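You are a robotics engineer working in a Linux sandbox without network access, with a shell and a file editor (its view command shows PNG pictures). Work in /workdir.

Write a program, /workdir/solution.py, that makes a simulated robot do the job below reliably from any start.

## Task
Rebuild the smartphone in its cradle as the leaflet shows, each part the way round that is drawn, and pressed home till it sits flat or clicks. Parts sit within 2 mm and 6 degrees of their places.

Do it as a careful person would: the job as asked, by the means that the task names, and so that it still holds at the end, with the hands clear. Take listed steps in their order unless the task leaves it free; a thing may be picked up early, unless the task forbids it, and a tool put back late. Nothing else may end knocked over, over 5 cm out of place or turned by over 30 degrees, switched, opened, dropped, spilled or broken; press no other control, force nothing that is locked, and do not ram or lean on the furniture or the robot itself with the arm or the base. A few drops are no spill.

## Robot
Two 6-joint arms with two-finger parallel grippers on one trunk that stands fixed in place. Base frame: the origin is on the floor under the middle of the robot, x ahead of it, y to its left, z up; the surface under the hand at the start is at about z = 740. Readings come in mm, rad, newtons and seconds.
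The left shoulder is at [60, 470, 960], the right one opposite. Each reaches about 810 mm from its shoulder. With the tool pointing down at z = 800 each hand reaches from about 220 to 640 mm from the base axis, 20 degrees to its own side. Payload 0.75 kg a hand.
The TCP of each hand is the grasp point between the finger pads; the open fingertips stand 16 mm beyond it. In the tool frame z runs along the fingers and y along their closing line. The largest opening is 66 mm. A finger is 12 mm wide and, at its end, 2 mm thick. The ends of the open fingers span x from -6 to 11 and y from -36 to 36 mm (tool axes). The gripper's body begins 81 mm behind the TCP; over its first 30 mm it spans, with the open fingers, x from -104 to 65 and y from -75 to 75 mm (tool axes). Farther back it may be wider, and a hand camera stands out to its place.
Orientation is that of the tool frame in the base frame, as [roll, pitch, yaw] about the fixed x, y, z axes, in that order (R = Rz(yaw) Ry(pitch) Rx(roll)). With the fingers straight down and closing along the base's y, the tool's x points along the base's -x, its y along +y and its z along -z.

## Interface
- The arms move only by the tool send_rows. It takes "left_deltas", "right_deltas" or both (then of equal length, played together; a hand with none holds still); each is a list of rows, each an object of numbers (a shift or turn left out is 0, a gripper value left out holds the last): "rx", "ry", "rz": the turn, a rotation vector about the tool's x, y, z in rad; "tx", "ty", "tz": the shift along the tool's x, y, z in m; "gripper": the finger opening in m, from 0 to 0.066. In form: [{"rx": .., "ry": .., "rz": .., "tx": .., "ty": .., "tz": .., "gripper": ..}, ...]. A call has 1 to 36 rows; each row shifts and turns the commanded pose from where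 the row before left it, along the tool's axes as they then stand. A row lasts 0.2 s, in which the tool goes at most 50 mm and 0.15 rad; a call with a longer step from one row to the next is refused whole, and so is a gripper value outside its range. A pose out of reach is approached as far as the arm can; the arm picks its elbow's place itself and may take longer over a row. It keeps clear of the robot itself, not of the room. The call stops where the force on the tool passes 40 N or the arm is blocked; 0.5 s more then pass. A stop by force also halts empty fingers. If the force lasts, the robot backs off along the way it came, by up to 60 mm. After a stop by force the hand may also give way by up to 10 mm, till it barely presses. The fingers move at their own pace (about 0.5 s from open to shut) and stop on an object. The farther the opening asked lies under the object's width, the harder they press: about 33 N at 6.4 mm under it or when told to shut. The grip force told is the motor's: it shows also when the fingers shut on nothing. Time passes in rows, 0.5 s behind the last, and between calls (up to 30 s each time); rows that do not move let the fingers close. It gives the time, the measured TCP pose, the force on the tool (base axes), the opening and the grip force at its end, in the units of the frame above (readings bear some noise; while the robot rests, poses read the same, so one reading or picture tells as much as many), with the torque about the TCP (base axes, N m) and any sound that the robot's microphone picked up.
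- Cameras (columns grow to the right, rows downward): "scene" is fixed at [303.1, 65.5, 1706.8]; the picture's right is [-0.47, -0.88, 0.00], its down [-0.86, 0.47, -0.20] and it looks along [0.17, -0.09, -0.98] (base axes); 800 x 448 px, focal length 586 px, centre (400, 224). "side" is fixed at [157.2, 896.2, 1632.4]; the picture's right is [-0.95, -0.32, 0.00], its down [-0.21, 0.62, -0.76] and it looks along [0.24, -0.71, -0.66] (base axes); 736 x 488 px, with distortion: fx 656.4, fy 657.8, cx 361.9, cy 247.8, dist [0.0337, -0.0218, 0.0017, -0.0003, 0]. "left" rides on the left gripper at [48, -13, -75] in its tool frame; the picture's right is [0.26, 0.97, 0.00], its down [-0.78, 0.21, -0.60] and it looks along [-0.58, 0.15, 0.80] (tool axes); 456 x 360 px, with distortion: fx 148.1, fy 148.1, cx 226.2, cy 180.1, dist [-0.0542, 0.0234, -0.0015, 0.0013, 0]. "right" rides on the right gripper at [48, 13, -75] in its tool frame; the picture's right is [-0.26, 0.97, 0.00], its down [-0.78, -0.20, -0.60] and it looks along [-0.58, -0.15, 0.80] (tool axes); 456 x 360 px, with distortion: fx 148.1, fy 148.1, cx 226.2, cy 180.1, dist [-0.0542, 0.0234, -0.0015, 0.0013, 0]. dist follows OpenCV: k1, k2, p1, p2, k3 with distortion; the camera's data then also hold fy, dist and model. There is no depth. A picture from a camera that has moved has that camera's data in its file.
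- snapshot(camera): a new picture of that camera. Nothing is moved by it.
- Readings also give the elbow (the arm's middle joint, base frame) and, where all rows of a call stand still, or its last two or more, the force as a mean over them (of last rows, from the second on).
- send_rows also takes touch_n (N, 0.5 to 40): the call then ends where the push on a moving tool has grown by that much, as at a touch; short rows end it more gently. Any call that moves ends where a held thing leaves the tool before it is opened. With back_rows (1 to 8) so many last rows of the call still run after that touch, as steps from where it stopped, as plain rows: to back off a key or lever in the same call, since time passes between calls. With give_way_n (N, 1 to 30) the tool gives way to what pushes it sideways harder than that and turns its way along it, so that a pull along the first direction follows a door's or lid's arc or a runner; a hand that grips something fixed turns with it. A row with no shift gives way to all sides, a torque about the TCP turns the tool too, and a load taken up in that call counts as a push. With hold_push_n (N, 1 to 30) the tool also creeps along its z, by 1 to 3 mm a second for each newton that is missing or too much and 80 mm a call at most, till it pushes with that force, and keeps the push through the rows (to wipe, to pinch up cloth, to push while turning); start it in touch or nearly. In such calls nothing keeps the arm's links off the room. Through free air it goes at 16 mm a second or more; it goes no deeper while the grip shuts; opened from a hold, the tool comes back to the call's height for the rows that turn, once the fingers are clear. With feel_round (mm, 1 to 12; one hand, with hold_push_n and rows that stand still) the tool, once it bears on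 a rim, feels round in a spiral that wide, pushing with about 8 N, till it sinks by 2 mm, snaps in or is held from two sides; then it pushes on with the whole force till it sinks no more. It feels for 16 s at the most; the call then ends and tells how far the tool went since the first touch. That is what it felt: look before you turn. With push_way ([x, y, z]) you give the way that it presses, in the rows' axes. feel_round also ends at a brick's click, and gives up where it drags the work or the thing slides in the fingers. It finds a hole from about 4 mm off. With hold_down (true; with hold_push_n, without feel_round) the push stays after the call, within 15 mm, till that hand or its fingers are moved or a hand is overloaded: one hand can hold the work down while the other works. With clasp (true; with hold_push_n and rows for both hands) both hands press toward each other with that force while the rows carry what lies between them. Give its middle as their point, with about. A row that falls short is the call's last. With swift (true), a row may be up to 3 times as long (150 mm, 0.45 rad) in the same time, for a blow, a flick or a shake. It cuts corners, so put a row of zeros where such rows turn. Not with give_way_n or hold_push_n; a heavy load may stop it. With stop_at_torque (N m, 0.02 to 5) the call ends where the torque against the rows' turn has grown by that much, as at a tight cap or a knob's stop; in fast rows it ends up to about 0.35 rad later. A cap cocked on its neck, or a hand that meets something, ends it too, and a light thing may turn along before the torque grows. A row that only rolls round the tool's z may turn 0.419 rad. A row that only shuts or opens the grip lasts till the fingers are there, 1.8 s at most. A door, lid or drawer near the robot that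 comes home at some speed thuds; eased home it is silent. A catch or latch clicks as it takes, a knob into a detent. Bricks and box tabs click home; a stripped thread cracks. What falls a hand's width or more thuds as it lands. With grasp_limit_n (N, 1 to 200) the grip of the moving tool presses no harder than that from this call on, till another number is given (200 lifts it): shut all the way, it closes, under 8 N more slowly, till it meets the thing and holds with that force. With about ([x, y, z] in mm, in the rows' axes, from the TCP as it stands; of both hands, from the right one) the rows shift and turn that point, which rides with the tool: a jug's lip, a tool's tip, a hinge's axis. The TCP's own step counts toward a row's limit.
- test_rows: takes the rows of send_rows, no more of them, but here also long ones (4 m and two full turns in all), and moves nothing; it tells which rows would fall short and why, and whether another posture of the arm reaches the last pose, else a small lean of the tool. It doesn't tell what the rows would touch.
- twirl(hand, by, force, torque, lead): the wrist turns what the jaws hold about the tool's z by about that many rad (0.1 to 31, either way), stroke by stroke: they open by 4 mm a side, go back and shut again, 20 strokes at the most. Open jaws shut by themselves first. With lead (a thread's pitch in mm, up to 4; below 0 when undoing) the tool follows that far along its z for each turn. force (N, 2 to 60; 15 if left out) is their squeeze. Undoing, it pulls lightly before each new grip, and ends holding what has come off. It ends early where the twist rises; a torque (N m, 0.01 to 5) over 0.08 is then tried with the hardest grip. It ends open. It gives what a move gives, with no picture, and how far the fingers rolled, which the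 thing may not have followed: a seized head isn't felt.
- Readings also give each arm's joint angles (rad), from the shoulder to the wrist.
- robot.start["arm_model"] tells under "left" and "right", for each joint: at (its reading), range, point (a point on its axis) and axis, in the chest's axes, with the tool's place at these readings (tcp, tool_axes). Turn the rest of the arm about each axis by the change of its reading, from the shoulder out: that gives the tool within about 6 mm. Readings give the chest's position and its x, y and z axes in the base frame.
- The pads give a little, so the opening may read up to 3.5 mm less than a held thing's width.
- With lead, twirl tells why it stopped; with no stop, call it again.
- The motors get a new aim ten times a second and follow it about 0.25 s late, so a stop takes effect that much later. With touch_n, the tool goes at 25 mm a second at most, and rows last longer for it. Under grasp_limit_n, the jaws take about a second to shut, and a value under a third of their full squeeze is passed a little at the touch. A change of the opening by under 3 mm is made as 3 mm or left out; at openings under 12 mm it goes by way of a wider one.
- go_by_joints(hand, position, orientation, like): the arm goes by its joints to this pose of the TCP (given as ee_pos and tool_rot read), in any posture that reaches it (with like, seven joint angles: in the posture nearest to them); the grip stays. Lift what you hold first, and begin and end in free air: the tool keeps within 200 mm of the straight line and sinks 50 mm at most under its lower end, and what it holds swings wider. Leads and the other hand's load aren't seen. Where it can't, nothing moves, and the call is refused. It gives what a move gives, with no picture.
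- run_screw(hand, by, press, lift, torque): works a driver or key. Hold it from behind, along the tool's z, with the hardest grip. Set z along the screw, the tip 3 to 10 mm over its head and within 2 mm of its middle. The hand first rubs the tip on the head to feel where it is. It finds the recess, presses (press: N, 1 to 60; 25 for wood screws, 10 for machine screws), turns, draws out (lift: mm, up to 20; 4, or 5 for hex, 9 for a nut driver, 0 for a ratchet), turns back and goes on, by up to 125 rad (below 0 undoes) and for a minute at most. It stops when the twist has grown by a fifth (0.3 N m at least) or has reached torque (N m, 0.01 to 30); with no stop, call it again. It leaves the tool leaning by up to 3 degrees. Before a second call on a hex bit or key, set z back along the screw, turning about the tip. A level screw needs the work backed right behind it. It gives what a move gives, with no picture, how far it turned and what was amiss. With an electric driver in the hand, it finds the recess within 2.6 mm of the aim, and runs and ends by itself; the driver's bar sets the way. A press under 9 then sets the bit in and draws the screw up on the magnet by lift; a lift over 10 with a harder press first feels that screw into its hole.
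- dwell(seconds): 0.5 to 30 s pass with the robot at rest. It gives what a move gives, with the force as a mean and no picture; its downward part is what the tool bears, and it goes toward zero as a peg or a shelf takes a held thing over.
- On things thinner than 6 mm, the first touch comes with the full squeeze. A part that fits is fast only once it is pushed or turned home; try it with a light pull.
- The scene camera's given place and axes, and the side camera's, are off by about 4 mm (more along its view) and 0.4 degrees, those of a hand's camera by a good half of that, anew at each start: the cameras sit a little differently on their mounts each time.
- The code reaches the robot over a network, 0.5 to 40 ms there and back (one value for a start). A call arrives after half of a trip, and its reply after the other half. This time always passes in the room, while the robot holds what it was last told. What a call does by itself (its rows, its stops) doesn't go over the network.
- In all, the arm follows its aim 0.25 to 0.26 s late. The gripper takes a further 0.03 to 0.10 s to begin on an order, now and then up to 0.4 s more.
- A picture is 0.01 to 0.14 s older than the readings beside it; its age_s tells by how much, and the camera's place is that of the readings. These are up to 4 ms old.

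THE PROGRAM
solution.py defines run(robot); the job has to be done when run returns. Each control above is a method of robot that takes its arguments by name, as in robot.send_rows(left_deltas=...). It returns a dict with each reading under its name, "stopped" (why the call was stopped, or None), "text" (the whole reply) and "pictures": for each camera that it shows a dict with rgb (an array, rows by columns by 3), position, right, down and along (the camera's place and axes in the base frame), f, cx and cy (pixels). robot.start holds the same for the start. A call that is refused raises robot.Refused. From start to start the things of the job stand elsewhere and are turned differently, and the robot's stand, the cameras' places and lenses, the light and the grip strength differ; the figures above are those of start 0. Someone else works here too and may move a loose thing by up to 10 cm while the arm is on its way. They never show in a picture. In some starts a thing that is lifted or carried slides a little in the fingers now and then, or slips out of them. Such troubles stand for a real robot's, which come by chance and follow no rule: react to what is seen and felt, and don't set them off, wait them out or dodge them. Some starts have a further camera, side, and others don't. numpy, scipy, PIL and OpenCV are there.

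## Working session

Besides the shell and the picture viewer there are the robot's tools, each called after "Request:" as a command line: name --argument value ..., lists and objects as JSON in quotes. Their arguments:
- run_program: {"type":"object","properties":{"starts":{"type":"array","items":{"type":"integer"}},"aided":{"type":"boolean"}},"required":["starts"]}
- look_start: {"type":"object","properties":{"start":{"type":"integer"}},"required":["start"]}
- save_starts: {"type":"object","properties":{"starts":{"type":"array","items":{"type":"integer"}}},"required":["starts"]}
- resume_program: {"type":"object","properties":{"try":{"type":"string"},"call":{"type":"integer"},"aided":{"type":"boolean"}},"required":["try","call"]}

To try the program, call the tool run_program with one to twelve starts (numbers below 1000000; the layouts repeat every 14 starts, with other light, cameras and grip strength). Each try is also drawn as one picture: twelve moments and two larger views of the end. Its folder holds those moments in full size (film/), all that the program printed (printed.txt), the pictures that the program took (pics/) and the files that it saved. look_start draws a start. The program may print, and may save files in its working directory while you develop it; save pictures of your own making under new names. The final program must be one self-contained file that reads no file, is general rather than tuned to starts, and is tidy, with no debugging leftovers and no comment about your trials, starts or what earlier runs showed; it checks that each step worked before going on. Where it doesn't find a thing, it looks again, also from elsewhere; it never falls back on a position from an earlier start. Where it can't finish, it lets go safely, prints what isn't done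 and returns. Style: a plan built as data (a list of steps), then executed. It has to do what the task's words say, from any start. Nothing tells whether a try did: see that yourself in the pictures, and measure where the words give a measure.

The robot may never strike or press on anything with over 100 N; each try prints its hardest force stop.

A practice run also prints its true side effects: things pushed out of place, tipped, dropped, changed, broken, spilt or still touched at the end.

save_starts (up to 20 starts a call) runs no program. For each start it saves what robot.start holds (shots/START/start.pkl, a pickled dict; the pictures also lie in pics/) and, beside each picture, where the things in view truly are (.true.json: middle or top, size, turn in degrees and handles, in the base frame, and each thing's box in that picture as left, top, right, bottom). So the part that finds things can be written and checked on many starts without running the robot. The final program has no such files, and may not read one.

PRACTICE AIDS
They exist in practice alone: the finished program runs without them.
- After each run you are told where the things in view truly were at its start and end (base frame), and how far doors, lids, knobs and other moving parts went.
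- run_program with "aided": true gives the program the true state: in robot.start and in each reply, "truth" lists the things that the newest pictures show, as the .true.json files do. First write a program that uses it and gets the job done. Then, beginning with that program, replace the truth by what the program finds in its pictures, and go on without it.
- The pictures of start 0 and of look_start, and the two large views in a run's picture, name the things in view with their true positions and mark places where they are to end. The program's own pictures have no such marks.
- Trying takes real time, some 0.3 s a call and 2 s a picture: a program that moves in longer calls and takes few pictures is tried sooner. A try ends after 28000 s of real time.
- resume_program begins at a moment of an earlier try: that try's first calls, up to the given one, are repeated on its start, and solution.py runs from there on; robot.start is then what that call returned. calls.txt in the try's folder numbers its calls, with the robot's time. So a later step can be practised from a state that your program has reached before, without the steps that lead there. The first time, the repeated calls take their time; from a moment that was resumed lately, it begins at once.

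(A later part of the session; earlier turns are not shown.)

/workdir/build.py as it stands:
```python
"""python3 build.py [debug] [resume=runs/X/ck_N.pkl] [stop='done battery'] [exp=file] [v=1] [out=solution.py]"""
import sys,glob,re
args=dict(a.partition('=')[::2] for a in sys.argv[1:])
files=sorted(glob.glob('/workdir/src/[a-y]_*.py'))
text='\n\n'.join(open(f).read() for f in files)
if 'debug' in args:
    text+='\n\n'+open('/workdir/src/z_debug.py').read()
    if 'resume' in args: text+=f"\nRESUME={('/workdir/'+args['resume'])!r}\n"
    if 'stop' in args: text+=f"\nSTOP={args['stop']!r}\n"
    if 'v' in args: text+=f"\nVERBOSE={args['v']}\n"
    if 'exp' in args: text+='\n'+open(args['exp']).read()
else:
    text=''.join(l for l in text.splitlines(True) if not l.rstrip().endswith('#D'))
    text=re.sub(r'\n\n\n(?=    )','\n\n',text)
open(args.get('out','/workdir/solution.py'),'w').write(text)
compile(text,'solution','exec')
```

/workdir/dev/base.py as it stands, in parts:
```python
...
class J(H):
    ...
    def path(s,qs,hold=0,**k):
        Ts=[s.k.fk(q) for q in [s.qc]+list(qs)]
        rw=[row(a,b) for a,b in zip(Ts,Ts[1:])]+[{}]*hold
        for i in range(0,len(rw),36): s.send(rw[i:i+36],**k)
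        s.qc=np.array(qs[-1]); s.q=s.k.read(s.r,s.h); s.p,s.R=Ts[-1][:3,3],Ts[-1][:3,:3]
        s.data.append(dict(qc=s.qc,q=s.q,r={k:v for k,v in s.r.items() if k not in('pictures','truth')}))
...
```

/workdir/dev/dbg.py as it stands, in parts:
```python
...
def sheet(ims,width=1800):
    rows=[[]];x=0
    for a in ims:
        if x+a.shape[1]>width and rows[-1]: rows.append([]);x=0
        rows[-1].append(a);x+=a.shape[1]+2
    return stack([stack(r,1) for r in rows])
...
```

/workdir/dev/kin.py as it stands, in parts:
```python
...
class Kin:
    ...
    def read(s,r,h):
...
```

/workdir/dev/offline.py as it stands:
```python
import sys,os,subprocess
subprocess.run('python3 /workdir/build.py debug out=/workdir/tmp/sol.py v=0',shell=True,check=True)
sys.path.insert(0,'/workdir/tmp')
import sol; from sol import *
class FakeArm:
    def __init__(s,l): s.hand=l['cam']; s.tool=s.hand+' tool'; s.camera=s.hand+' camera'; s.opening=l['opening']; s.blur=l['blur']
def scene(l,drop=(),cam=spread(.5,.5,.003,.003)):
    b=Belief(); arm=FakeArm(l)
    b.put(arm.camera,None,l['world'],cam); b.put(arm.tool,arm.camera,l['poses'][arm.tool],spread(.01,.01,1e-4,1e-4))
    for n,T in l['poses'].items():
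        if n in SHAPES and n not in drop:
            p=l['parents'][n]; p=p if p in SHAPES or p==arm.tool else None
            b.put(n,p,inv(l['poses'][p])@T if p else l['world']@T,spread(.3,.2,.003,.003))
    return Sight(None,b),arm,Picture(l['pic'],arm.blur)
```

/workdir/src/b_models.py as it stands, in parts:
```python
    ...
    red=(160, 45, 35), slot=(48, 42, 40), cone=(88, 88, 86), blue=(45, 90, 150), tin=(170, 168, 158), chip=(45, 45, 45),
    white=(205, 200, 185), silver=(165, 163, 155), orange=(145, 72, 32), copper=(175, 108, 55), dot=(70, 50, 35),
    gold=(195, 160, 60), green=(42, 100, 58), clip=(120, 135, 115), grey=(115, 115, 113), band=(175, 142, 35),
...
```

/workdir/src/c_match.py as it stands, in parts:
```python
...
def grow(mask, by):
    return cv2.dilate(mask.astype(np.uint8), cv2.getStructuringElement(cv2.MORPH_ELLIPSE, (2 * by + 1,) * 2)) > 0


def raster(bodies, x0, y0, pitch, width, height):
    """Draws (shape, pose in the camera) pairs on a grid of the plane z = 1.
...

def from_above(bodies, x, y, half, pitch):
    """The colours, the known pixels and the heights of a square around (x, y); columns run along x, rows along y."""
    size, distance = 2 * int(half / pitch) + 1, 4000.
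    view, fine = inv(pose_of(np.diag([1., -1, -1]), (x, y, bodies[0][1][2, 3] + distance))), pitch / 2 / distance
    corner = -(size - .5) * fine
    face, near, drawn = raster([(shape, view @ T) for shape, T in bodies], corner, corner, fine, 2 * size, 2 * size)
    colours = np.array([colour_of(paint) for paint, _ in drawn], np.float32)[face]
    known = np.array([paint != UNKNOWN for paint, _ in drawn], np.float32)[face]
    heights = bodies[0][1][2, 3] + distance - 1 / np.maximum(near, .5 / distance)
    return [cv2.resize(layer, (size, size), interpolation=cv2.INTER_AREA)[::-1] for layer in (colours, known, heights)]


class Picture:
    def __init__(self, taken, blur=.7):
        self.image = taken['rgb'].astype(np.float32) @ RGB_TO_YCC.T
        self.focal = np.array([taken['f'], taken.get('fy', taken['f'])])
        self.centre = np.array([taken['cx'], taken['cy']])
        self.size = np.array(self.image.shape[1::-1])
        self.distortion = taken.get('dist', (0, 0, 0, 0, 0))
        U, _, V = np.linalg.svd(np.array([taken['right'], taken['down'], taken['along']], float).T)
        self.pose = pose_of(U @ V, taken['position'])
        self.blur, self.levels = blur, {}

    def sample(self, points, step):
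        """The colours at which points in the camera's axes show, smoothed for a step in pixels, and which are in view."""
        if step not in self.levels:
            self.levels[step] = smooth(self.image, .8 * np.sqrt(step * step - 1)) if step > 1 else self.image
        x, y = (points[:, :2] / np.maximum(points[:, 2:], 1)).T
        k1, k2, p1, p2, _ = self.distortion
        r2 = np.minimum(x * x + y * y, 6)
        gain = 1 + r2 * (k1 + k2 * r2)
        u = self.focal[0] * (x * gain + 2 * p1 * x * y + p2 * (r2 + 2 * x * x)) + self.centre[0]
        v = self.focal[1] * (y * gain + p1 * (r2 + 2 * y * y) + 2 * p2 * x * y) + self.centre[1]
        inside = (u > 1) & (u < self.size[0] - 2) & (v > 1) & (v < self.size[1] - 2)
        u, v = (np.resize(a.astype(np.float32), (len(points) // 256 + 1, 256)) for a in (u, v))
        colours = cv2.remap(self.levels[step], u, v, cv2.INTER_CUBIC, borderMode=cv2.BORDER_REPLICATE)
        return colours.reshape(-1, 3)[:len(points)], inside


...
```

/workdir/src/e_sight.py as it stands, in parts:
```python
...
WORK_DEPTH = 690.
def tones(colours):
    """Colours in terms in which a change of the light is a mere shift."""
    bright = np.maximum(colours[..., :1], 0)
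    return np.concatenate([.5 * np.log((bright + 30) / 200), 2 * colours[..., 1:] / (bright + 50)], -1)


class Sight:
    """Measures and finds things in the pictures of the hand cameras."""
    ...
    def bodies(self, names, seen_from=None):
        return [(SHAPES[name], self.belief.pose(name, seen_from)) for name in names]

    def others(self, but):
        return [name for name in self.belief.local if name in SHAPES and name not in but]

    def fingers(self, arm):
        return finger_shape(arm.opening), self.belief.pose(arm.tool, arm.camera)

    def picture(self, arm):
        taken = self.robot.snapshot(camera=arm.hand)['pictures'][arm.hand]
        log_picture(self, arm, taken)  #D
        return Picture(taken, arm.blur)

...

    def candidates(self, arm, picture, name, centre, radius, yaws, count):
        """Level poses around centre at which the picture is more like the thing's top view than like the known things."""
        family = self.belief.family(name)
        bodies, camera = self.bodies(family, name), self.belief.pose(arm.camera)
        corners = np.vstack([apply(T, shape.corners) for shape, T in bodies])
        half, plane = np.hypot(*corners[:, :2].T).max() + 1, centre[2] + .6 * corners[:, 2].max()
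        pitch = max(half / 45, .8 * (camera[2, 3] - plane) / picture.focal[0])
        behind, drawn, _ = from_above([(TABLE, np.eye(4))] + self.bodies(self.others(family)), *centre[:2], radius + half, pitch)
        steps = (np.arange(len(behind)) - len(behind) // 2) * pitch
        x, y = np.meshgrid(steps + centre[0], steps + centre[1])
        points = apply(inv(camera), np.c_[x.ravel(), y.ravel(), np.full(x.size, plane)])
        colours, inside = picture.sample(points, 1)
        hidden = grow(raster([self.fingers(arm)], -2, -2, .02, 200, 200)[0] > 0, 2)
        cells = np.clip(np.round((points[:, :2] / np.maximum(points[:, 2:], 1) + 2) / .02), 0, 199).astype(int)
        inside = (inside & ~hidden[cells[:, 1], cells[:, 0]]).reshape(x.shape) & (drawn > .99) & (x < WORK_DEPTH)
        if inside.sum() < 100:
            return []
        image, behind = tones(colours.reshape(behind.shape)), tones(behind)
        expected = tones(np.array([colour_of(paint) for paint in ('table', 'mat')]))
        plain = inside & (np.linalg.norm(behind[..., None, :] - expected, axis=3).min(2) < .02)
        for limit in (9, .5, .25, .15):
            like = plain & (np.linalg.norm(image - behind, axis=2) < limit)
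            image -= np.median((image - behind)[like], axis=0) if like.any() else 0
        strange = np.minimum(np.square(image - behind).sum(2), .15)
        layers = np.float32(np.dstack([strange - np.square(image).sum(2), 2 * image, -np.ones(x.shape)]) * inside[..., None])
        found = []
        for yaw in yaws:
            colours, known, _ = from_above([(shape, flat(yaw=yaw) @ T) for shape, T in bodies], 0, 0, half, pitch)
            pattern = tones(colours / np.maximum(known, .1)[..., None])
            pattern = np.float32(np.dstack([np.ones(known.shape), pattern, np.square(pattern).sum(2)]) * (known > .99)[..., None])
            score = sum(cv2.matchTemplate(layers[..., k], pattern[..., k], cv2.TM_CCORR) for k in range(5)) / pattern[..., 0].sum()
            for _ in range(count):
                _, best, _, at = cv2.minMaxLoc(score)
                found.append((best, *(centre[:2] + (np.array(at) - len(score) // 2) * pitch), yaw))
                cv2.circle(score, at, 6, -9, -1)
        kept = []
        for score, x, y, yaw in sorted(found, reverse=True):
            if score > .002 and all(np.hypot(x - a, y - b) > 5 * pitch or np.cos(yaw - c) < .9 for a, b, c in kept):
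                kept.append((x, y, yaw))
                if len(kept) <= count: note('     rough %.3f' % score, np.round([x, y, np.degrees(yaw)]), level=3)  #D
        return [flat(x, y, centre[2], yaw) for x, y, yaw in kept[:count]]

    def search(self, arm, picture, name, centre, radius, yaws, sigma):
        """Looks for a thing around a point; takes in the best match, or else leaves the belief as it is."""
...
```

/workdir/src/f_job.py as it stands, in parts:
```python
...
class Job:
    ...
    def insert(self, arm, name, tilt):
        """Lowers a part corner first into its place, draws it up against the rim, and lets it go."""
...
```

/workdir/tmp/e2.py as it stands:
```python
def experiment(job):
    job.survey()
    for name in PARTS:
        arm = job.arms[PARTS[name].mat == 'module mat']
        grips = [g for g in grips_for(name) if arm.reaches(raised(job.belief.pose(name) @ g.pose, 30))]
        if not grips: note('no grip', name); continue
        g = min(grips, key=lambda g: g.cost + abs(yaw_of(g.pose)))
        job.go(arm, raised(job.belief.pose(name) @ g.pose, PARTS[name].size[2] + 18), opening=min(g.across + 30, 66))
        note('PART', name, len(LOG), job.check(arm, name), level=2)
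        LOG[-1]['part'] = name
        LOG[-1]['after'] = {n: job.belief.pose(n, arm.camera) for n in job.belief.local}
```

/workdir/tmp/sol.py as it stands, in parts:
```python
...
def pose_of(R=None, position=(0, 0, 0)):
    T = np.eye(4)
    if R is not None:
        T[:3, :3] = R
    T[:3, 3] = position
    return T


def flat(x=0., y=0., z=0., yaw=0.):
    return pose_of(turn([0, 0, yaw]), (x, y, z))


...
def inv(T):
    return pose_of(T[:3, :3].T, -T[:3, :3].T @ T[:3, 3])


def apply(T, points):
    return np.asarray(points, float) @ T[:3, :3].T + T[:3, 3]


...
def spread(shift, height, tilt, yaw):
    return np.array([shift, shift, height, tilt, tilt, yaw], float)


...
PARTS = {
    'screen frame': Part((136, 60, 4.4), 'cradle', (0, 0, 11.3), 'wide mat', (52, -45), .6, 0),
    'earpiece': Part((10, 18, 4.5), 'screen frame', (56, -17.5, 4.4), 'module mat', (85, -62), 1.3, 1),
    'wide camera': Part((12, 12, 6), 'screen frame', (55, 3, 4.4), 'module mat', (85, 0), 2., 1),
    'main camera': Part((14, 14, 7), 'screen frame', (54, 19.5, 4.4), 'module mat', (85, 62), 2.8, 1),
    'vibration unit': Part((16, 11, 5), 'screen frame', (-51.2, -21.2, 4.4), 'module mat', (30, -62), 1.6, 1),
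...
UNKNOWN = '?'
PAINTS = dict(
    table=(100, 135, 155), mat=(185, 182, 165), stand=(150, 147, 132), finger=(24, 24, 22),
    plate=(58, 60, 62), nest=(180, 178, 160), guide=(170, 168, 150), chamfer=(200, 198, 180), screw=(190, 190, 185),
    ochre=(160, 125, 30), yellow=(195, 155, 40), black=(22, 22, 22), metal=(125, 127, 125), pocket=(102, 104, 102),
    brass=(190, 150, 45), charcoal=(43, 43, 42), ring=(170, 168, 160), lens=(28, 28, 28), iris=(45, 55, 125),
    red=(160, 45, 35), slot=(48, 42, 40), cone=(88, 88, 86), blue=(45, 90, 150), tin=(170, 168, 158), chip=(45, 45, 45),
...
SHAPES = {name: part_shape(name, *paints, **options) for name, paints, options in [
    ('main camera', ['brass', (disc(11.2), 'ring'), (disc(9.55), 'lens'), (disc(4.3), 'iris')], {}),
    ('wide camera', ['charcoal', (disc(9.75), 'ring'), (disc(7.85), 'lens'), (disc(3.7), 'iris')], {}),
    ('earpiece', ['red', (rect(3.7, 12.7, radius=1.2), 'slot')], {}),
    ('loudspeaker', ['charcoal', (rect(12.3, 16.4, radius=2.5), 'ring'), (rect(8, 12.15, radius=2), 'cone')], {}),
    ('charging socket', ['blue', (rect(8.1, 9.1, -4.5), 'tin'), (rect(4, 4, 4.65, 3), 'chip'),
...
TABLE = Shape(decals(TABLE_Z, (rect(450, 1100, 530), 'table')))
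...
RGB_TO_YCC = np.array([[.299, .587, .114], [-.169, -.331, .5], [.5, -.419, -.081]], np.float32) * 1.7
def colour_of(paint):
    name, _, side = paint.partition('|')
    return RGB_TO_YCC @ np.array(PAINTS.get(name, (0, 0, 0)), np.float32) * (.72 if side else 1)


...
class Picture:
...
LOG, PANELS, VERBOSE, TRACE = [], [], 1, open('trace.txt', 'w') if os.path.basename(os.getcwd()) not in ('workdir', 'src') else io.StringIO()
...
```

View /workdir/tmp/a.png

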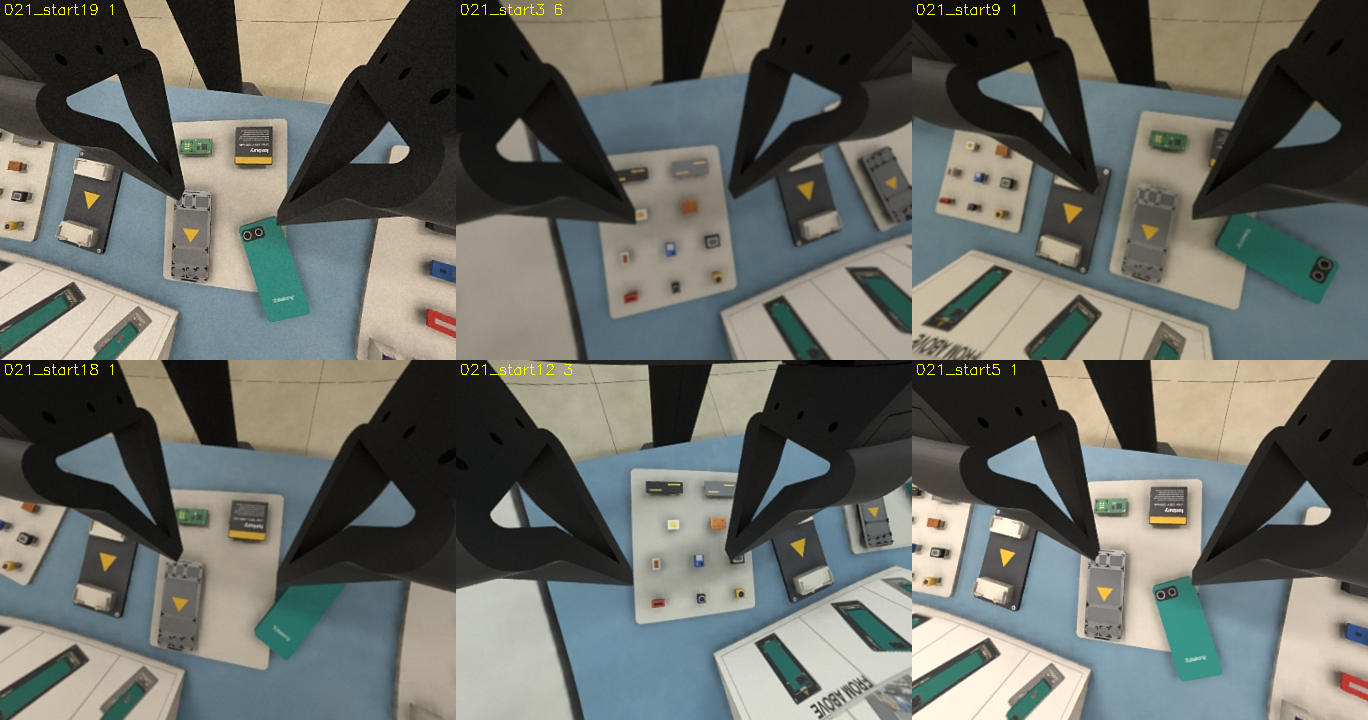

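```bash
cd /workdir && python3 - <<'E'
s=open('src/e_sight.py').read()
s=s.replace("""        for limit in (9, .5, .25, .15):
            like = plain & (np.linalg.norm(image - behind, axis=2) < limit)
""","""        for limit in (.18, .12, .08):
            like = plain & (np.linalg.norm((image - behind)[..., 1:], axis=2) < limit)
""")
open('src/e_sight.py','w').write(s)
E
cat > tmp/o3.py <<'E'
import sys; sys.path.insert(0,'dev')
from offline import *
sol.VERBOSE=0
for r,idx,name,c in [('021_start19',[1,2,3,4],'wide mat',(500,220)),('021_start3',[1,2,3,4],'wide mat',(500,220)),('021_start3',[6,7,8,9],'module mat',(500,-180)),('021_start9',[1,2,3,4],'wide mat',(500,220)),('021_start18',[1,2,3,4],'wide mat',(500,220)),('021_start12',[3,4,5,6],'module mat',(500,-180)),('021_start5',[1,2,3,4],'wide mat',(500,220))]:
    L=pickle.load(open(f'runs/{r}/log.pkl','rb'))
    for i in idx:
        s,arm,pic=scene(L[i],cam=spread(3,3,.03,.03) if name=='module mat' else spread(.5,.5,.003,.003))
        sol.TRACE=io.StringIO()
        ok=s.search(arm,pic,name,(*c,746),140,np.radians(np.arange(-32,33,4)),spread(10,.2,.001,.1))
        t=sol.TRACE.getvalue().split('\n')
        print(r,i,ok,t[0].strip(),'|',[x[15:] for x in t if 'candidate' in x][:2])
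E
python3 tmp/o3.py
```

```text
021_start19 1 False rough 0.012 [362. 273. -20.] | ['de mat [362.19 273.   746.  ] -20.0 0.02 0.05', 'de mat [362.19 297.74 746.  ] -32.0 0.04 0.05']
021_start19 2 False  | []
021_start19 3 False rough 0.007 [415. 206. -32.] | ['de mat [415.2  205.87 746.  ] -32.0 0.02 0.01', 'de mat [362.19 237.67 746.  ] -32.0 0.00 0.07']
021_start19 4 True rough 0.003 [486. 174.   0.] | ['de mat [485.87 174.06 746.  ] 0.0 0.84 0.65']
021_start3 1 True rough 0.034 [507. 234.   8.] | ['de mat [507.07 234.13 746.  ] 8.0 0.79 0.69']
021_start3 2 True rough 0.045 [507. 234.   8.] | ['de mat [507.07 234.13 746.  ] 8.0 0.80 0.68']
021_start3 3 True rough 0.036 [511. 238.   8.] | ['de mat [510.6  237.67 746.  ] 8.0 0.82 0.68']
021_start3 4 True rough 0.054 [507. 238.   8.] | ['de mat [507.07 237.67 746.  ] 8.0 0.84 0.65']
021_start3 6 True rough 0.065 [ 523. -203.   -4.] | ['dule mat [ 522.87 -202.87  746.  ] -4.0 0.92 0.85']
021_start3 7 True rough 0.061 [ 523. -200.   -4.] | ['dule mat [ 522.87 -199.6   746.  ] -4.0 0.93 0.87']
021_start3 8 True rough 0.074 [ 520. -200.   -4.] | ['dule mat [ 519.6 -199.6  746. ] -4.0 0.92 0.86']
021_start3 9 True rough 0.075 [ 520. -200.   -4.] | ['dule mat [ 519.6 -199.6  746. ] -4.0 0.93 0.87']
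021_start9 1 True rough 0.030 [482. 269.   0.] | ['de mat [482.33 269.47 746.  ] 0.0 0.82 0.77']
021_start9 2 True rough 0.037 [479. 269.   0.] | ['de mat [478.8  269.47 746.  ] 0.0 0.79 0.75']
021_start9 3 True rough 0.024 [482. 269.   0.] | ['de mat [482.33 269.47 746.  ] 0.0 0.87 0.78']
021_start9 4 True rough 0.040 [482. 269.   0.] | ['de mat [482.33 269.47 746.  ] 0.0 0.90 0.78']
021_start18 1 True rough 0.056 [511. 185.   4.] | ['de mat [510.6  184.67 746.  ] 4.0 0.78 0.74']
021_start18 2 True rough 0.052 [511. 185.   4.] | ['de mat [510.6  184.67 746.  ] 4.0 0.81 0.74']
021_start18 3 True rough 0.060 [514. 185.   4.] | ['de mat [514.13 184.67 746.  ] 4.0 0.86 0.76']
021_start18 4 True rough 0.061 [511. 185.   4.] | ['de mat [510.6  184.67 746.  ] 4.0 0.86 0.73']
021_start12 3 True rough 0.064 [ 467. -141.   -8.] | ['dule mat [ 467.33 -140.8   746.  ] -8.0 0.87 0.77']
021_start12 4 True rough 0.073 [ 471. -138.   -8.] | ['dule mat [ 470.6  -137.53  746.  ] -8.0 0.90 0.81']
021_start12 5 True rough 0.052 [ 461. -141.   -8.] | ['dule mat [ 460.8 -140.8  746. ] -8.0 0.90 0.79']
021_start12 6 True rough 0.073 [ 464. -134.   -8.] | ['dule mat [ 464.06 -134.26  746.  ] -8.0 0.92 0.84']
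021_start5 1 True rough 0.014 [362. 273. -20.] | ['de mat [362.19 273.   746.  ] -20.0 0.03 0.06', 'de mat [383.39 269.47 746.  ] -16.0 0.05 0.06']
021_start5 2 False rough 0.004 [426. 132.  32.] | ['de mat [425.8  131.66 746.  ] 32.0 0.06 0.06', 'de mat [478.8  170.53 746.  ] -4.0 0.25 0.15']
021_start5 3 False rough 0.010 [415. 206. -32.] | ['de mat [415.2  205.87 746.  ] -32.0 0.01 0.01', 'de mat [394.   212.93 746.  ] -32.0 0.04 0.03']
021_start5 4 True rough 0.009 [482. 167.  -4.] | ['de mat [482.33 167.   746.  ] -4.0 0.84 0.67']
```

```bash
cd /workdir && cat > tmp/o4.py <<'E'
import sys; sys.path.insert(0,'dev')
from offline import *
import inspect
sol.VERBOSE=0
src=inspect.getsource(Sight.candidates).replace("        strange =","        sol.KEEP=(image,behind,inside,like)\n        strange =")
import textwrap; ns=vars(sol); ns['sol']=sol; exec(textwrap.dedent(src),ns); Sight.candidates=ns['candidates']
ims=[]
for r,i,name,c in [('021_start19',2,'wide mat',(500,220)),('021_start5',1,'wide mat',(500,220)),('021_start9',1,'wide mat',(500,220))]:
    L=pickle.load(open(f'runs/{r}/log.pkl','rb'))
    s,arm,pic=scene(L[i])
    s.candidates(arm,pic,name,np.array([*c,746.]),140,[0],1)
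    image,behind,inside,like=sol.KEEP
    f=lambda t:np.clip(128+t*300,0,255).astype(np.uint8)
    ims.append(np.hstack([f(image*inside[...,None]),f(behind),f(np.dstack([like]*3)*1.)]))
    print(np.median(image[like],0), tones(np.array([colour_of(p) for p in ('table','mat')])), image[image.shape[0]//2-10,image.shape[0]//2-15])
cv2.imwrite('tmp/a.png',cv2.resize(np.vstack(ims),None,fx=1.5,fy=1.5))
E
python3 tmp/o4.py
```

```text
[ 0.1   0.2  -0.24] [[ 0.1   0.2  -0.24]
 [ 0.26 -0.09  0.03]] [ 0.25 -0.01 -0.03]
[ 0.1   0.2  -0.24] [[ 0.1   0.2  -0.24]
 [ 0.26 -0.09  0.03]] [ 0.26 -0.03 -0.01]
[ 0.1   0.2  -0.24] [[ 0.1   0.2  -0.24]
 [ 0.26 -0.09  0.03]] [ 0.27 -0.01 -0.03]
```

View /workdir/tmp/a.png

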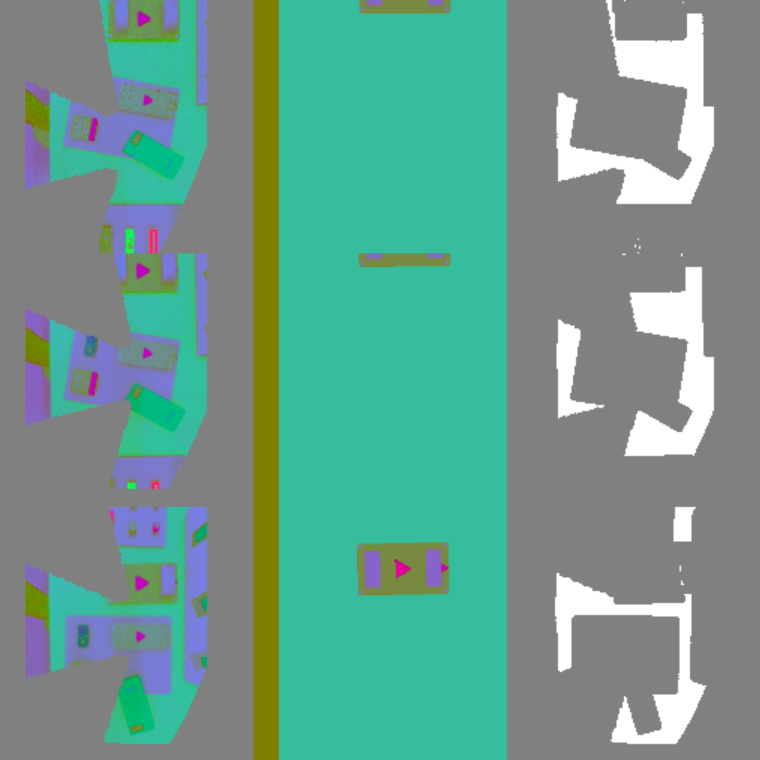

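```bash
cd /workdir && python3 - <<'E'
s=open('src/c_match.py').read()
a=s.index("def from_above("); b=s.index("class Picture:")
s=s[:a]+'''def from_above(bodies, x, y, half, pitch):
    """The paints, and each pixel's paint number and height, in a square around (x, y); columns run along x, rows along y."""
    size, distance, level = 2 * int(half / pitch) + 1, 4000., bodies[0][1][2, 3]
    view, corner = inv(pose_of(np.diag([1., -1, -1]), (x, y, level + distance))), -(size // 2) * pitch / distance
    face, near, drawn = raster([(shape, view @ T) for shape, T in bodies], corner, corner, pitch / distance, size, size)
    paints, numbers = np.unique([paint.partition('|')[0] for paint, _ in drawn], return_inverse=True)
    return paints, numbers[face[::-1]], level + distance - 1 / np.maximum(near[::-1], .5 / distance)


'''+s[b:]
open('src/c_match.py','w').write(s)
s=open('src/e_sight.py').read()
a=s.index("        behind, drawn, _ = from_above("); b=s.index("        kept = []\n        for score")
s=s[:a]+'''        paints, known, _ = from_above([(TABLE, np.eye(4))] + self.bodies(self.others(family)), *centre[:2], radius + half, pitch)
        steps = (np.arange(len(known)) - len(known) // 2) * pitch
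        x, y = np.meshgrid(steps + centre[0], steps + centre[1])
        points = apply(inv(camera), np.c_[x.ravel(), y.ravel(), np.full(x.size, plane)])
        colours, inside = picture.sample(points, 1)
        hidden = grow(raster([self.fingers(arm)], -2, -2, .02, 200, 200)[0] > 0, 2)
        cells = np.clip(np.round((points[:, :2] / np.maximum(points[:, 2:], 1) + 2) / .02), 0, 199).astype(int)
        inside = (inside & ~hidden[cells[:, 1], cells[:, 0]]).reshape(x.shape) & (paints != UNKNOWN)[known] & (x < WORK_DEPTH)
        image, behind = tones(colours).reshape(*x.shape, 3), tones(np.array([colour_of(paint) for paint in paints]))[known]
        for limit in (.18, .12, .08):
            plain = inside & np.isin(paints, ('table', 'mat'))[known] & (np.linalg.norm((image - behind)[..., 1:], axis=2) < limit)
            image -= np.median((image - behind)[plain], axis=0) if plain.any() else 0

        def misfit(tone):
            return np.float32(np.minimum(np.square(image - tone).sum(2), .08) * inside)

        gains, found = {}, []
        for yaw in yaws:
            paints, pattern, _ = from_above([(shape, flat(yaw=yaw) @ T) for shape, T in bodies], 0, 0, half, pitch)
            gains = gains or {paint: misfit(behind) - misfit(tones(colour_of(paint))) for paint in PAINTS}
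            score = sum(cv2.matchTemplate(gains[paint], np.float32(pattern == number), cv2.TM_CCORR)
                        for number, paint in enumerate(paints) if paint != UNKNOWN) / (paints != UNKNOWN)[pattern].sum()
            for _ in range(count):
                _, best, _, at = cv2.minMaxLoc(score)
                found.append((best, *(centre[:2] + (np.array(at) - len(score) // 2) * pitch), yaw))
                cv2.circle(score, at, 6, -9, -1)
'''+s[b:]
s=s.replace('''        def misfit(tone):
            return np.float32(np.minimum(np.square(image - tone).sum(2), .08) * inside)

        gains, found = {}, []
''','''        def misfit(tone):
            return np.float32(np.minimum(np.square(image - tone).sum(2), .08) * inside)

        strange, found = misfit(behind), []
        gains = {paint: strange - misfit(tones(colour_of(paint))) for shape, _ in bodies for paint in set(shape.paints) & set(PAINTS)}
''').replace('''            gains = gains or {paint: misfit(behind) - misfit(tones(colour_of(paint))) for paint in PAINTS}
''','').replace("if paint != UNKNOWN) / (paints","if paint in gains) / (paints")
open('src/e_sight.py','w').write(s)
E
time python3 tmp/o3.py | cut -c1-120 | awk 'NR<6||NR>24||NR%4==1'
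```

```text
021_start19 1 True rough 0.035 [493. 195.  12.] | ['de mat [492.93 195.27 746.  ] 12.0 0.80 0.67']
021_start19 2 True rough 0.030 [489. 195.  12.] | ['de mat [489.4  195.27 746.  ] 12.0 0.83 0.69']
021_start19 3 True rough 0.037 [489. 195.  12.] | ['de mat [489.4  195.27 746.  ] 12.0 0.83 0.67']
021_start19 4 True rough 0.038 [489. 195.  12.] | ['de mat [489.4  195.27 746.  ] 12.0 0.84 0.65']
021_start3 1 True rough 0.041 [507. 241.   8.] | ['de mat [507.07 241.2  746.  ] 8.0 0.79 0.69']
021_start3 6 True rough 0.044 [ 523. -203.   -4.] | ['dule mat [ 522.87 -202.87  746.  ] -4.0 0.92 0.85']
021_start9 1 True rough 0.037 [479. 273.   0.] | ['de mat [478.8 273.  746. ] 0.0 0.82 0.77']
021_start18 1 True rough 0.044 [511. 188.   8.] | ['de mat [510.6 188.2 746. ] 8.0 0.78 0.74']
021_start12 3 True rough 0.043 [ 467. -141.  -12.] | ['dule mat [ 467.33 -140.8   746.  ] -12.0 0.87 0.77']
021_start5 1 True rough 0.037 [489. 195.  12.] | ['de mat [489.4  195.27 746.  ] 12.0 0.77 0.69']
021_start5 2 True rough 0.030 [489. 195.  12.] | ['de mat [489.4  195.27 746.  ] 12.0 0.81 0.71']
021_start5 3 True rough 0.038 [493. 195.   8.] | ['de mat [492.93 195.27 746.  ] 8.0 0.83 0.70']
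021_start5 4 True rough 0.039 [489. 195.  12.] | ['de mat [489.4  195.27 746.  ] 12.0 0.84 0.69']
real	0m19.518s
user	0m19.322s
sys	0m0.167s
```

```bash
cd /workdir && sed -i 's/silver=(165, 163, 155)/silver=(195, 195, 190)/' src/b_models.py && python3 build.py debug v=0 exp=tmp/e2.py
```

```text
(no output)
```

Request:
run_program --starts '[19,3,9,12]'

```text
start 19: the program ran to its end; ended at 92 s after 46 calls; force stops 0; side effects: none; picture: runs/022_start19/film.png
truly, at the start (base frame, mm): screen frame middle [545.0, 153.0, 756.0], turned -80.0 degrees; earpiece middle [625.0, -314.0, 755.0], turned -86.0 degrees; loudspeaker middle [562.0, -195.0, 756.0], turned -86.0 degrees; vibration unit middle [570.0, -318.0, 756.0], turned -86.0 degrees; main board middle [410.0, 129.0, 755.0], turned -80.0 degrees; flat battery pack middle [394.0, 217.0, 756.0], turned -80.0 degrees; main camera middle [617.0, -191.0, 756.0], turned -86.0 degrees; wide camera middle [621.0, -252.0, 756.0], turned -86.0 degrees; charging socket block middle [566.0, -256.0, 756.0], turned -86.0 degrees; chip shield middle [509.0, -225.0, 754.0], turned -86.0 degrees; card reader middle [514.0, -295.0, 754.0], turned -86.0 degrees; board cover middle [451.0, -219.0, 754.0], turned -86.0 degrees; speaker cover middle [458.0, -309.0, 754.0], turned -86.0 degrees; back cover middle [559.0, 280.0, 750.0], turned 121.0 degrees; module mat middle [536.0, -259.0, 746.0], turned -86.0 degrees; wide parts mat middle [485.0, 188.0, 746.0], turned -80.0 degrees
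truly, at the end (base frame, mm): screen frame middle [545.0, 153.0, 756.0], turned -80.0 degrees; earpiece middle [625.0, -314.0, 755.0], turned -86.0 degrees; loudspeaker middle [562.0, -195.0, 756.0], turned -86.0 degrees; vibration unit middle [570.0, -318.0, 756.0], turned -86.0 degrees; main board middle [410.0, 129.0, 755.0], turned -80.0 degrees; flat battery pack middle [394.0, 217.0, 756.0], turned -80.0 degrees; main camera middle [617.0, -191.0, 756.0], turned -86.0 degrees; wide camera middle [621.0, -252.0, 756.0], turned -86.0 degrees; charging socket block middle [566.0, -256.0, 756.0], turned -86.0 degrees; chip shield middle [509.0, -225.0, 754.0], turned -86.0 degrees; card reader middle [514.0, -295.0, 754.0], turned -86.0 degrees; board cover middle [451.0, -219.0, 754.0], turned -86.0 degrees; speaker cover middle [458.0, -309.0, 754.0], turned -86.0 degrees; back cover middle [559.0, 280.0, 750.0], turned 121.0 degrees; wide parts mat middle [485.0, 188.0, 746.0], turned -80.0 degrees; round cell middle [622.0, 425.0, 778.0], turned -90.0 degrees
END calls 46 pictures 18 cpu 12

start 3: the program ran to its end; ended at 92 s after 45 calls; force stops 0; side effects: none; picture: runs/022_start3/film.png
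truly, at the start (base frame, mm): screen frame middle [570.0, 210.0, 756.0], turned -80.0 degrees; earpiece middle [604.0, -277.0, 755.0], turned -97.0 degrees; loudspeaker middle [564.0, -147.0, 756.0], turned -97.0 degrees; vibration unit middle [549.0, -270.0, 756.0], turned -97.0 degrees; main board middle [435.0, 186.0, 755.0], turned -80.0 degrees; flat battery pack middle [419.0, 274.0, 756.0], turned -80.0 degrees; main camera middle [619.0, -154.0, 756.0], turned -97.0 degrees; wide camera middle [611.0, -216.0, 756.0], turned -97.0 degrees; charging socket block middle [557.0, -209.0, 756.0], turned -97.0 degrees; chip shield middle [506.0, -167.0, 754.0], turned -97.0 degrees; card reader middle [498.0, -237.0, 754.0], turned -97.0 degrees; board cover middle [451.0, -151.0, 754.0], turned -97.0 degrees; speaker cover middle [440.0, -240.0, 754.0], turned -97.0 degrees; back cover middle [595.0, 354.0, 748.0], turned 80.0 degrees; wide parts mat middle [510.0, 245.0, 746.0], turned -80.0 degrees; module mat middle [527.0, -205.0, 746.0], turned -97.0 degrees
truly, at the end (base frame, mm): screen frame middle [570.0, 210.0, 756.0], turned -80.0 degrees; earpiece middle [604.0, -277.0, 755.0], turned -97.0 degrees; loudspeaker middle [564.0, -147.0, 756.0], turned -97.0 degrees; vibration unit middle [549.0, -270.0, 756.0], turned -97.0 degrees; main board middle [435.0, 186.0, 755.0], turned -80.0 degrees; flat battery pack middle [419.0, 274.0, 756.0], turned -80.0 degrees; main camera middle [619.0, -154.0, 756.0], turned -97.0 degrees; wide camera middle [611.0, -216.0, 756.0], turned -97.0 degrees; charging socket block middle [557.0, -209.0, 756.0], turned -97.0 degrees; chip shield middle [506.0, -167.0, 754.0], turned -97.0 degrees; card reader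 middle [498.0, -237.0, 754.0], turned -97.0 degrees; board cover middle [451.0, -151.0, 754.0], turned -97.0 degrees; speaker cover middle [440.0, -240.0, 754.0], turned -97.0 degrees; back cover middle [614.0, 448.0, 744.0], turned 76.0 degrees; wide parts mat middle [510.0, 245.0, 746.0], turned -80.0 degrees; round cell middle [622.0, 525.0, 778.0], turned -90.0 degrees
END calls 45 pictures 18 cpu 12

start 9: the program ran to its end; ended at 89 s after 45 calls; force stops 0; side effects: none; picture: runs/022_start9/film.png
truly, at the start (base frame, mm): screen frame middle [531.0, 227.0, 756.0], turned -88.0 degrees; earpiece middle [579.0, -154.0, 755.0], turned -87.0 degrees; loudspeaker middle [518.0, -33.0, 756.0], turned -87.0 degrees; vibration unit middle [524.0, -157.0, 756.0], turned -87.0 degrees; main board middle [394.0, 222.0, 755.0], turned -88.0 degrees; flat battery pack middle [391.0, 312.0, 756.0], turned -88.0 degrees; main camera middle [573.0, -30.0, 756.0], turned -87.0 degrees; wide camera middle [576.0, -92.0, 756.0], turned -87.0 degrees; charging socket block middle [521.0, -95.0, 756.0], turned -87.0 degrees; chip shield middle [464.0, -63.0, 754.0], turned -87.0 degrees; card reader middle [468.0, -133.0, 754.0], turned -87.0 degrees; board cover middle [407.0, -56.0, 754.0], turned -87.0 degrees; speaker cover middle [412.0, -146.0, 754.0], turned -87.0 degrees; back cover middle [514.0, 391.0, 749.0], turned -15.0 degrees; wide parts mat middle [477.0, 270.0, 746.0], turned -88.0 degrees; module mat middle [491.0, -96.0, 746.0], turned -87.0 degrees
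truly, at the end (base frame, mm): screen frame middle [531.0, 227.0, 756.0], turned -88.0 degrees; earpiece middle [579.0, -154.0, 755.0], turned -87.0 degrees; loudspeaker middle [518.0, -33.0, 756.0], turned -87.0 degrees; vibration unit middle [524.0, -157.0, 756.0], turned -87.0 degrees; main board middle [394.0, 222.0, 755.0], turned -88.0 degrees; flat battery pack middle [391.0, 312.0, 756.0], turned -88.0 degrees; main camera middle [573.0, -30.0, 756.0], turned -87.0 degrees; wide camera middle [576.0, -92.0, 756.0], turned -87.0 degrees; charging socket block middle [521.0, -95.0, 756.0], turned -87.0 degrees; chip shield middle [464.0, -63.0, 754.0], turned -87.0 degrees; card reader middle [468.0, -133.0, 754.0], turned -87.0 degrees; board cover middle [407.0, -56.0, 754.0], turned -87.0 degrees; speaker cover middle [412.0, -146.0, 754.0], turned -87.0 degrees; back cover middle [514.0, 391.0, 749.0], turned -15.0 degrees; wide parts mat middle [477.0, 270.0, 746.0], turned -88.0 degrees; wide plug middle [354.0, -408.0, 744.0], turned -90.0 degrees
END calls 45 pictures 18 cpu 12

start 12: the program ran to its end; ended at 87 s after 45 calls; force stops 0; side effects: none; picture: runs/022_start12/film.png
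truly, at the start (base frame, mm): screen frame middle [522.0, 227.0, 756.0], turned -100.0 degrees; earpiece middle [538.0, -220.0, 755.0], turned -104.0 degrees; loudspeaker middle [515.0, -86.0, 756.0], turned -104.0 degrees; vibration unit middle [484.0, -207.0, 756.0], turned -104.0 degrees; main board middle [387.0, 252.0, 755.0], turned -100.0 degrees; flat battery pack middle [403.0, 340.0, 756.0], turned -100.0 degrees; main camera middle [568.0, -100.0, 756.0], turned -104.0 degrees; wide camera middle [553.0, -160.0, 756.0], turned -104.0 degrees; charging socket block middle [499.0, -146.0, 756.0], turned -104.0 degrees; chip shield middle [455.0, -99.0, 754.0], turned -104.0 degrees; card reader middle [438.0, -167.0, 754.0], turned -104.0 degrees; board cover middle [402.0, -75.0, 754.0], turned -104.0 degrees; speaker cover middle [380.0, -162.0, 754.0], turned -104.0 degrees; back cover middle [548.0, 382.0, 749.0], turned -79.0 degrees; module mat middle [470.0, -139.0, 746.0], turned -104.0 degrees; wide parts mat middle [479.0, 281.0, 746.0], turned -100.0 degrees
truly, at the end (base frame, mm): screen frame middle [522.0, 227.0, 756.0], turned -100.0 degrees; earpiece middle [538.0, -220.0, 755.0], turned -104.0 degrees; loudspeaker middle [515.0, -86.0, 756.0], turned -104.0 degrees; vibration unit middle [484.0, -207.0, 756.0], turned -104.0 degrees; main board middle [387.0, 252.0, 755.0], turned -100.0 degrees; flat battery pack middle [403.0, 340.0, 756.0], turned -100.0 degrees; main camera middle [568.0, -100.0, 756.0], turned -104.0 degrees; wide camera middle [553.0, -160.0, 756.0], turned -104.0 degrees; charging socket block middle [499.0, -146.0, 756.0], turned -104.0 degrees; chip shield middle [455.0, -99.0, 754.0], turned -104.0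 degrees; card reader middle [438.0, -167.0, 754.0], turned -104.0 degrees; board cover middle [402.0, -75.0, 754.0], turned -104.0 degrees; speaker cover middle [380.0, -162.0, 754.0], turned -104.0 degrees; back cover middle [548.0, 382.0, 749.0], turned -79.0 degrees; wide parts mat middle [479.0, 281.0, 746.0], turned -100.0 degrees; round cell middle [622.0, 525.0, 778.0], turned -90.0 degrees
END calls 45 pictures 18 cpu 12
```

```bash
cd /workdir; for s in 19 3 9 12; do grep "see" runs/022_start$s/trace.txt | grep -v "mat\|cradle\|tool" | awk '{printf "%s %s/%s  ", $3, $(NF>0?0:0)=="" ? "" : "", ""}' >/dev/null; grep "see" runs/022_start$s/trace.txt | grep -v " mat\|cradle\|tool" | sed -E 's/ *see . (.{6}).* like ([-0-9.]+) sup ([-0-9.]+).*chi ([0-9.]+).*/\1 \2 \3 \4;/' | tr '\n' ' '; echo; done; cat dev/geo.py | head -60; cat > tmp/o5.py <<'E'
import sys; sys.path.insert(0,'dev')
from offline import *
import dbg
def ortho(l,name,T=None,res=.125,z=None,margin=3):
    T=l['after'][name] if T is None else T
    L,W,H=PARTS[name].size
    xs=np.arange(L/2+margin,-L/2-margin,-res); ys=np.arange(W/2+margin,-W/2-margin,-res)
    Y,X=np.meshgrid(ys,xs)
    c,_=Picture(l['pic']).sample(apply(T,np.c_[X.ravel(),Y.ravel(),np.full(X.size,H+.2 if z is None else z)]),1)
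    im=np.ascontiguousarray(np.clip(c@np.linalg.inv(RGB_TO_YCC).T,0,255).reshape(*X.shape,3)[...,::-1].astype(np.uint8))
    ov=im.copy(); sh=SHAPES[name]
    for f in range(len(sh.paints)):
        r=sh.corners[sh.first[f]:sh.first[f+1]]
        if sh.normals[f,2]>.9: cv2.polylines(ov,[np.int32(np.c_[(ys[0]-r[:,1])/res,(xs[0]-r[:,0])/res]*16)],True,(255,0,255),1,cv2.LINE_AA,4)
    return im,ov
if __name__=='__main__':
    ims=[]
    for name,res in (('main board',.125),('battery',.15),('back cover',.3)):
        for s in (19,9):
            l=[l for l in pickle.load(open(f'runs/022_start{s}/log.pkl','rb')) if l.get('part')==name][0]
            ims+=list(ortho(l,name,res=res))[(s==9):]
    cv2.imwrite('tmp/a.png',dbg.sheet(ims,1500))
E
python3 tmp/o5.py
```

```text
back c 0.87 0.74 0.8; screen 0.85 0.53 1.2; earpie 0.91 0.86 0.3; wide c 0.93 0.77 0.2; main c 0.92 0.76 0.3; vibrat 0.92 0.61 0.3; chargi 0.91 0.83 0.3; loudsp 0.96 0.80 0.4; main b 0.89 0.77 0.7; card r 0.89 0.69 0.4; chip s 0.76 0.79 0.4; batter 0.92 0.75 1.2; speake 0.94 0.75 0.4; board  0.82 0.63 0.5; back c 0.72 0.68 2.8; 
back c 0.89 0.77 2.4; screen 0.86 0.55 1.6; earpie 0.92 0.91 0.5; wide c 0.91 0.80 0.3; main c 0.88 0.73 0.3; vibrat 0.93 0.66 0.6; chargi 0.92 0.82 0.5; loudsp 0.96 0.83 0.7; main b 0.87 0.79 0.5; card r 0.93 0.71 0.6; chip s 0.67 0.82 0.2; batter 0.93 0.76 1.5; speake 0.95 0.85 0.6; board  0.73 0.60 0.6; back c 0.10 0.02 8.2; 
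back c 0.81 0.71 1.3; screen 0.82 0.55 1.4; earpie 0.91 0.87 0.2; wide c 0.93 0.78 0.2; main c 0.91 0.74 1.1; vibrat 0.92 0.61 0.2; chargi 0.90 0.80 0.4; loudsp 0.97 0.85 0.4; main b 0.81 0.81 1.0; card r 0.90 0.66 0.3; chip s 0.53 0.74 0.4; batter 0.91 0.84 1.2; speake 0.94 0.81 0.6; board  0.73 0.58 0.6; back c 0.81 0.73 3.6; 
back c 0.89 0.81 1.8; screen 0.81 0.56 1.6; earpie 0.93 0.89 0.2; wide c 0.94 0.82 0.2; main c 0.91 0.80 0.2; vibrat 0.94 0.67 0.3; chargi 0.94 0.87 0.5; loudsp 0.98 0.87 0.5; main b 0.91 0.86 1.1; card r 0.92 0.72 0.5; chip s 0.82 0.86 0.5; batter 0.94 0.88 2.2; speake 0.97 0.85 0.6; board  0.92 0.81 1.2; back c 0.83 0.71 6.0; 
from model import *; from dbg import *
np.set_printoptions(precision=2,suppress=True,linewidth=200)
def geofit(views,build,G,keys,iters=3,h=.2,sig=1.5,S=5,pose_sig=(10,10,10,.1,.1,.1),verbose=True,fixpose=False):
    """views: dict(pic, T (body pose in cam), still(list fn T->bodies))"""
    G0=dict(G); n=len(keys)
    for it in range(iters):
        if build: base=build(G); alt=[(build({**G,k:G[k]+h}),build({**G,k:G[k]-h})) for k in keys]
        A=np.eye(n)/sig**2; b=-np.array([G[k]-G0[k] for k in keys])/sig**2; back=[]
        for v in views:
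            if not build: base=v['build'](G); alt=[(v['build']({**G,k:G[k]+h}),v['build']({**G,k:G[k]-h})) for k in keys]
            pic,T=v['pic'],v['T']; still=v['still'](T); win=carry(T,v.get('win',base.v))
            tp=Template(pic,[(base,T)],still,1,win,S=S)
            if tp.empty: continue
            for j in range(4): tp.normal_equations(np.eye(4),T,1,8)
            use,t,U,V,gx,gy,r=tp.last; col=dict(zip(tp.kept,tp.colours))
            def img(s):
                hh,ww=tp.size; pt=tp.pitch
                face,near,drawn=raster([(s,T)]+still,*(tp.lo-pt*(S-1)/(2*S)),pt/S,ww*S,hh*S)
                lut=np.array([col.get(p,paint_colour(p) if p!='?' else np.zeros(3)) for p,_ in drawn],np.float32)
                m=smooth(cv2.resize(lut[face],(ww,hh),interpolation=cv2.INTER_AREA),pic.blur); m[...,1:]=smooth(m[...,1:],.9)
                return m[tp.at][use]
            Jg=np.stack([(img(a)-img(c))/(2*h) for a,c in alt],-1)
            Jp=-(gx[...,None]*U[:,None]+gy[...,None]*V[:,None])
            J=np.concatenate([Jg,Jp],-1).reshape(-1,n+6); W=np.repeat(t,3); rr=r.ravel()
            noise=6*max(np.sum(W*rr*rr)/t.sum(),30); v['rms']=np.sqrt(np.mean(rr*rr))
            H=J.T@(W[:,None]*J)/noise; g=J.T@(W*rr)/noise
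            ps=np.array(v.get('sig',pose_sig),float)
            P=np.diag(1/ps**2); g[n:]-=P@untwist(inv(v.get('T0',T))@T)
            Hi=np.linalg.inv(H[n:,n:]+P)
            A+=H[:n,:n]-H[:n,n:]@Hi@H[n:,:n]; b+=g[:n]-H[:n,n:]@Hi@g[n:]
            back.append((v,Hi,H[n:,:n],g[n:])); v['tpl']=tp
        d=np.linalg.solve(A,b)*1.2
        for k,x in zip(keys,d): G[k]=round(G[k]+x,3)
        for v,Hi,Hc,g in back: v['T']=v['T']@twist(Hi@(g*1.2-Hc@d))
        if verbose: print(it,'rms',np.array([v['rms'] for v in views]),'maxd',abs(d).max())
    sd=np.sqrt(np.diag(np.linalg.inv(A)))
    print(', '.join(f"{k}={G[k]:.2f}±{s:.2f}" for k,s in zip(keys,sd)))
    return G
```

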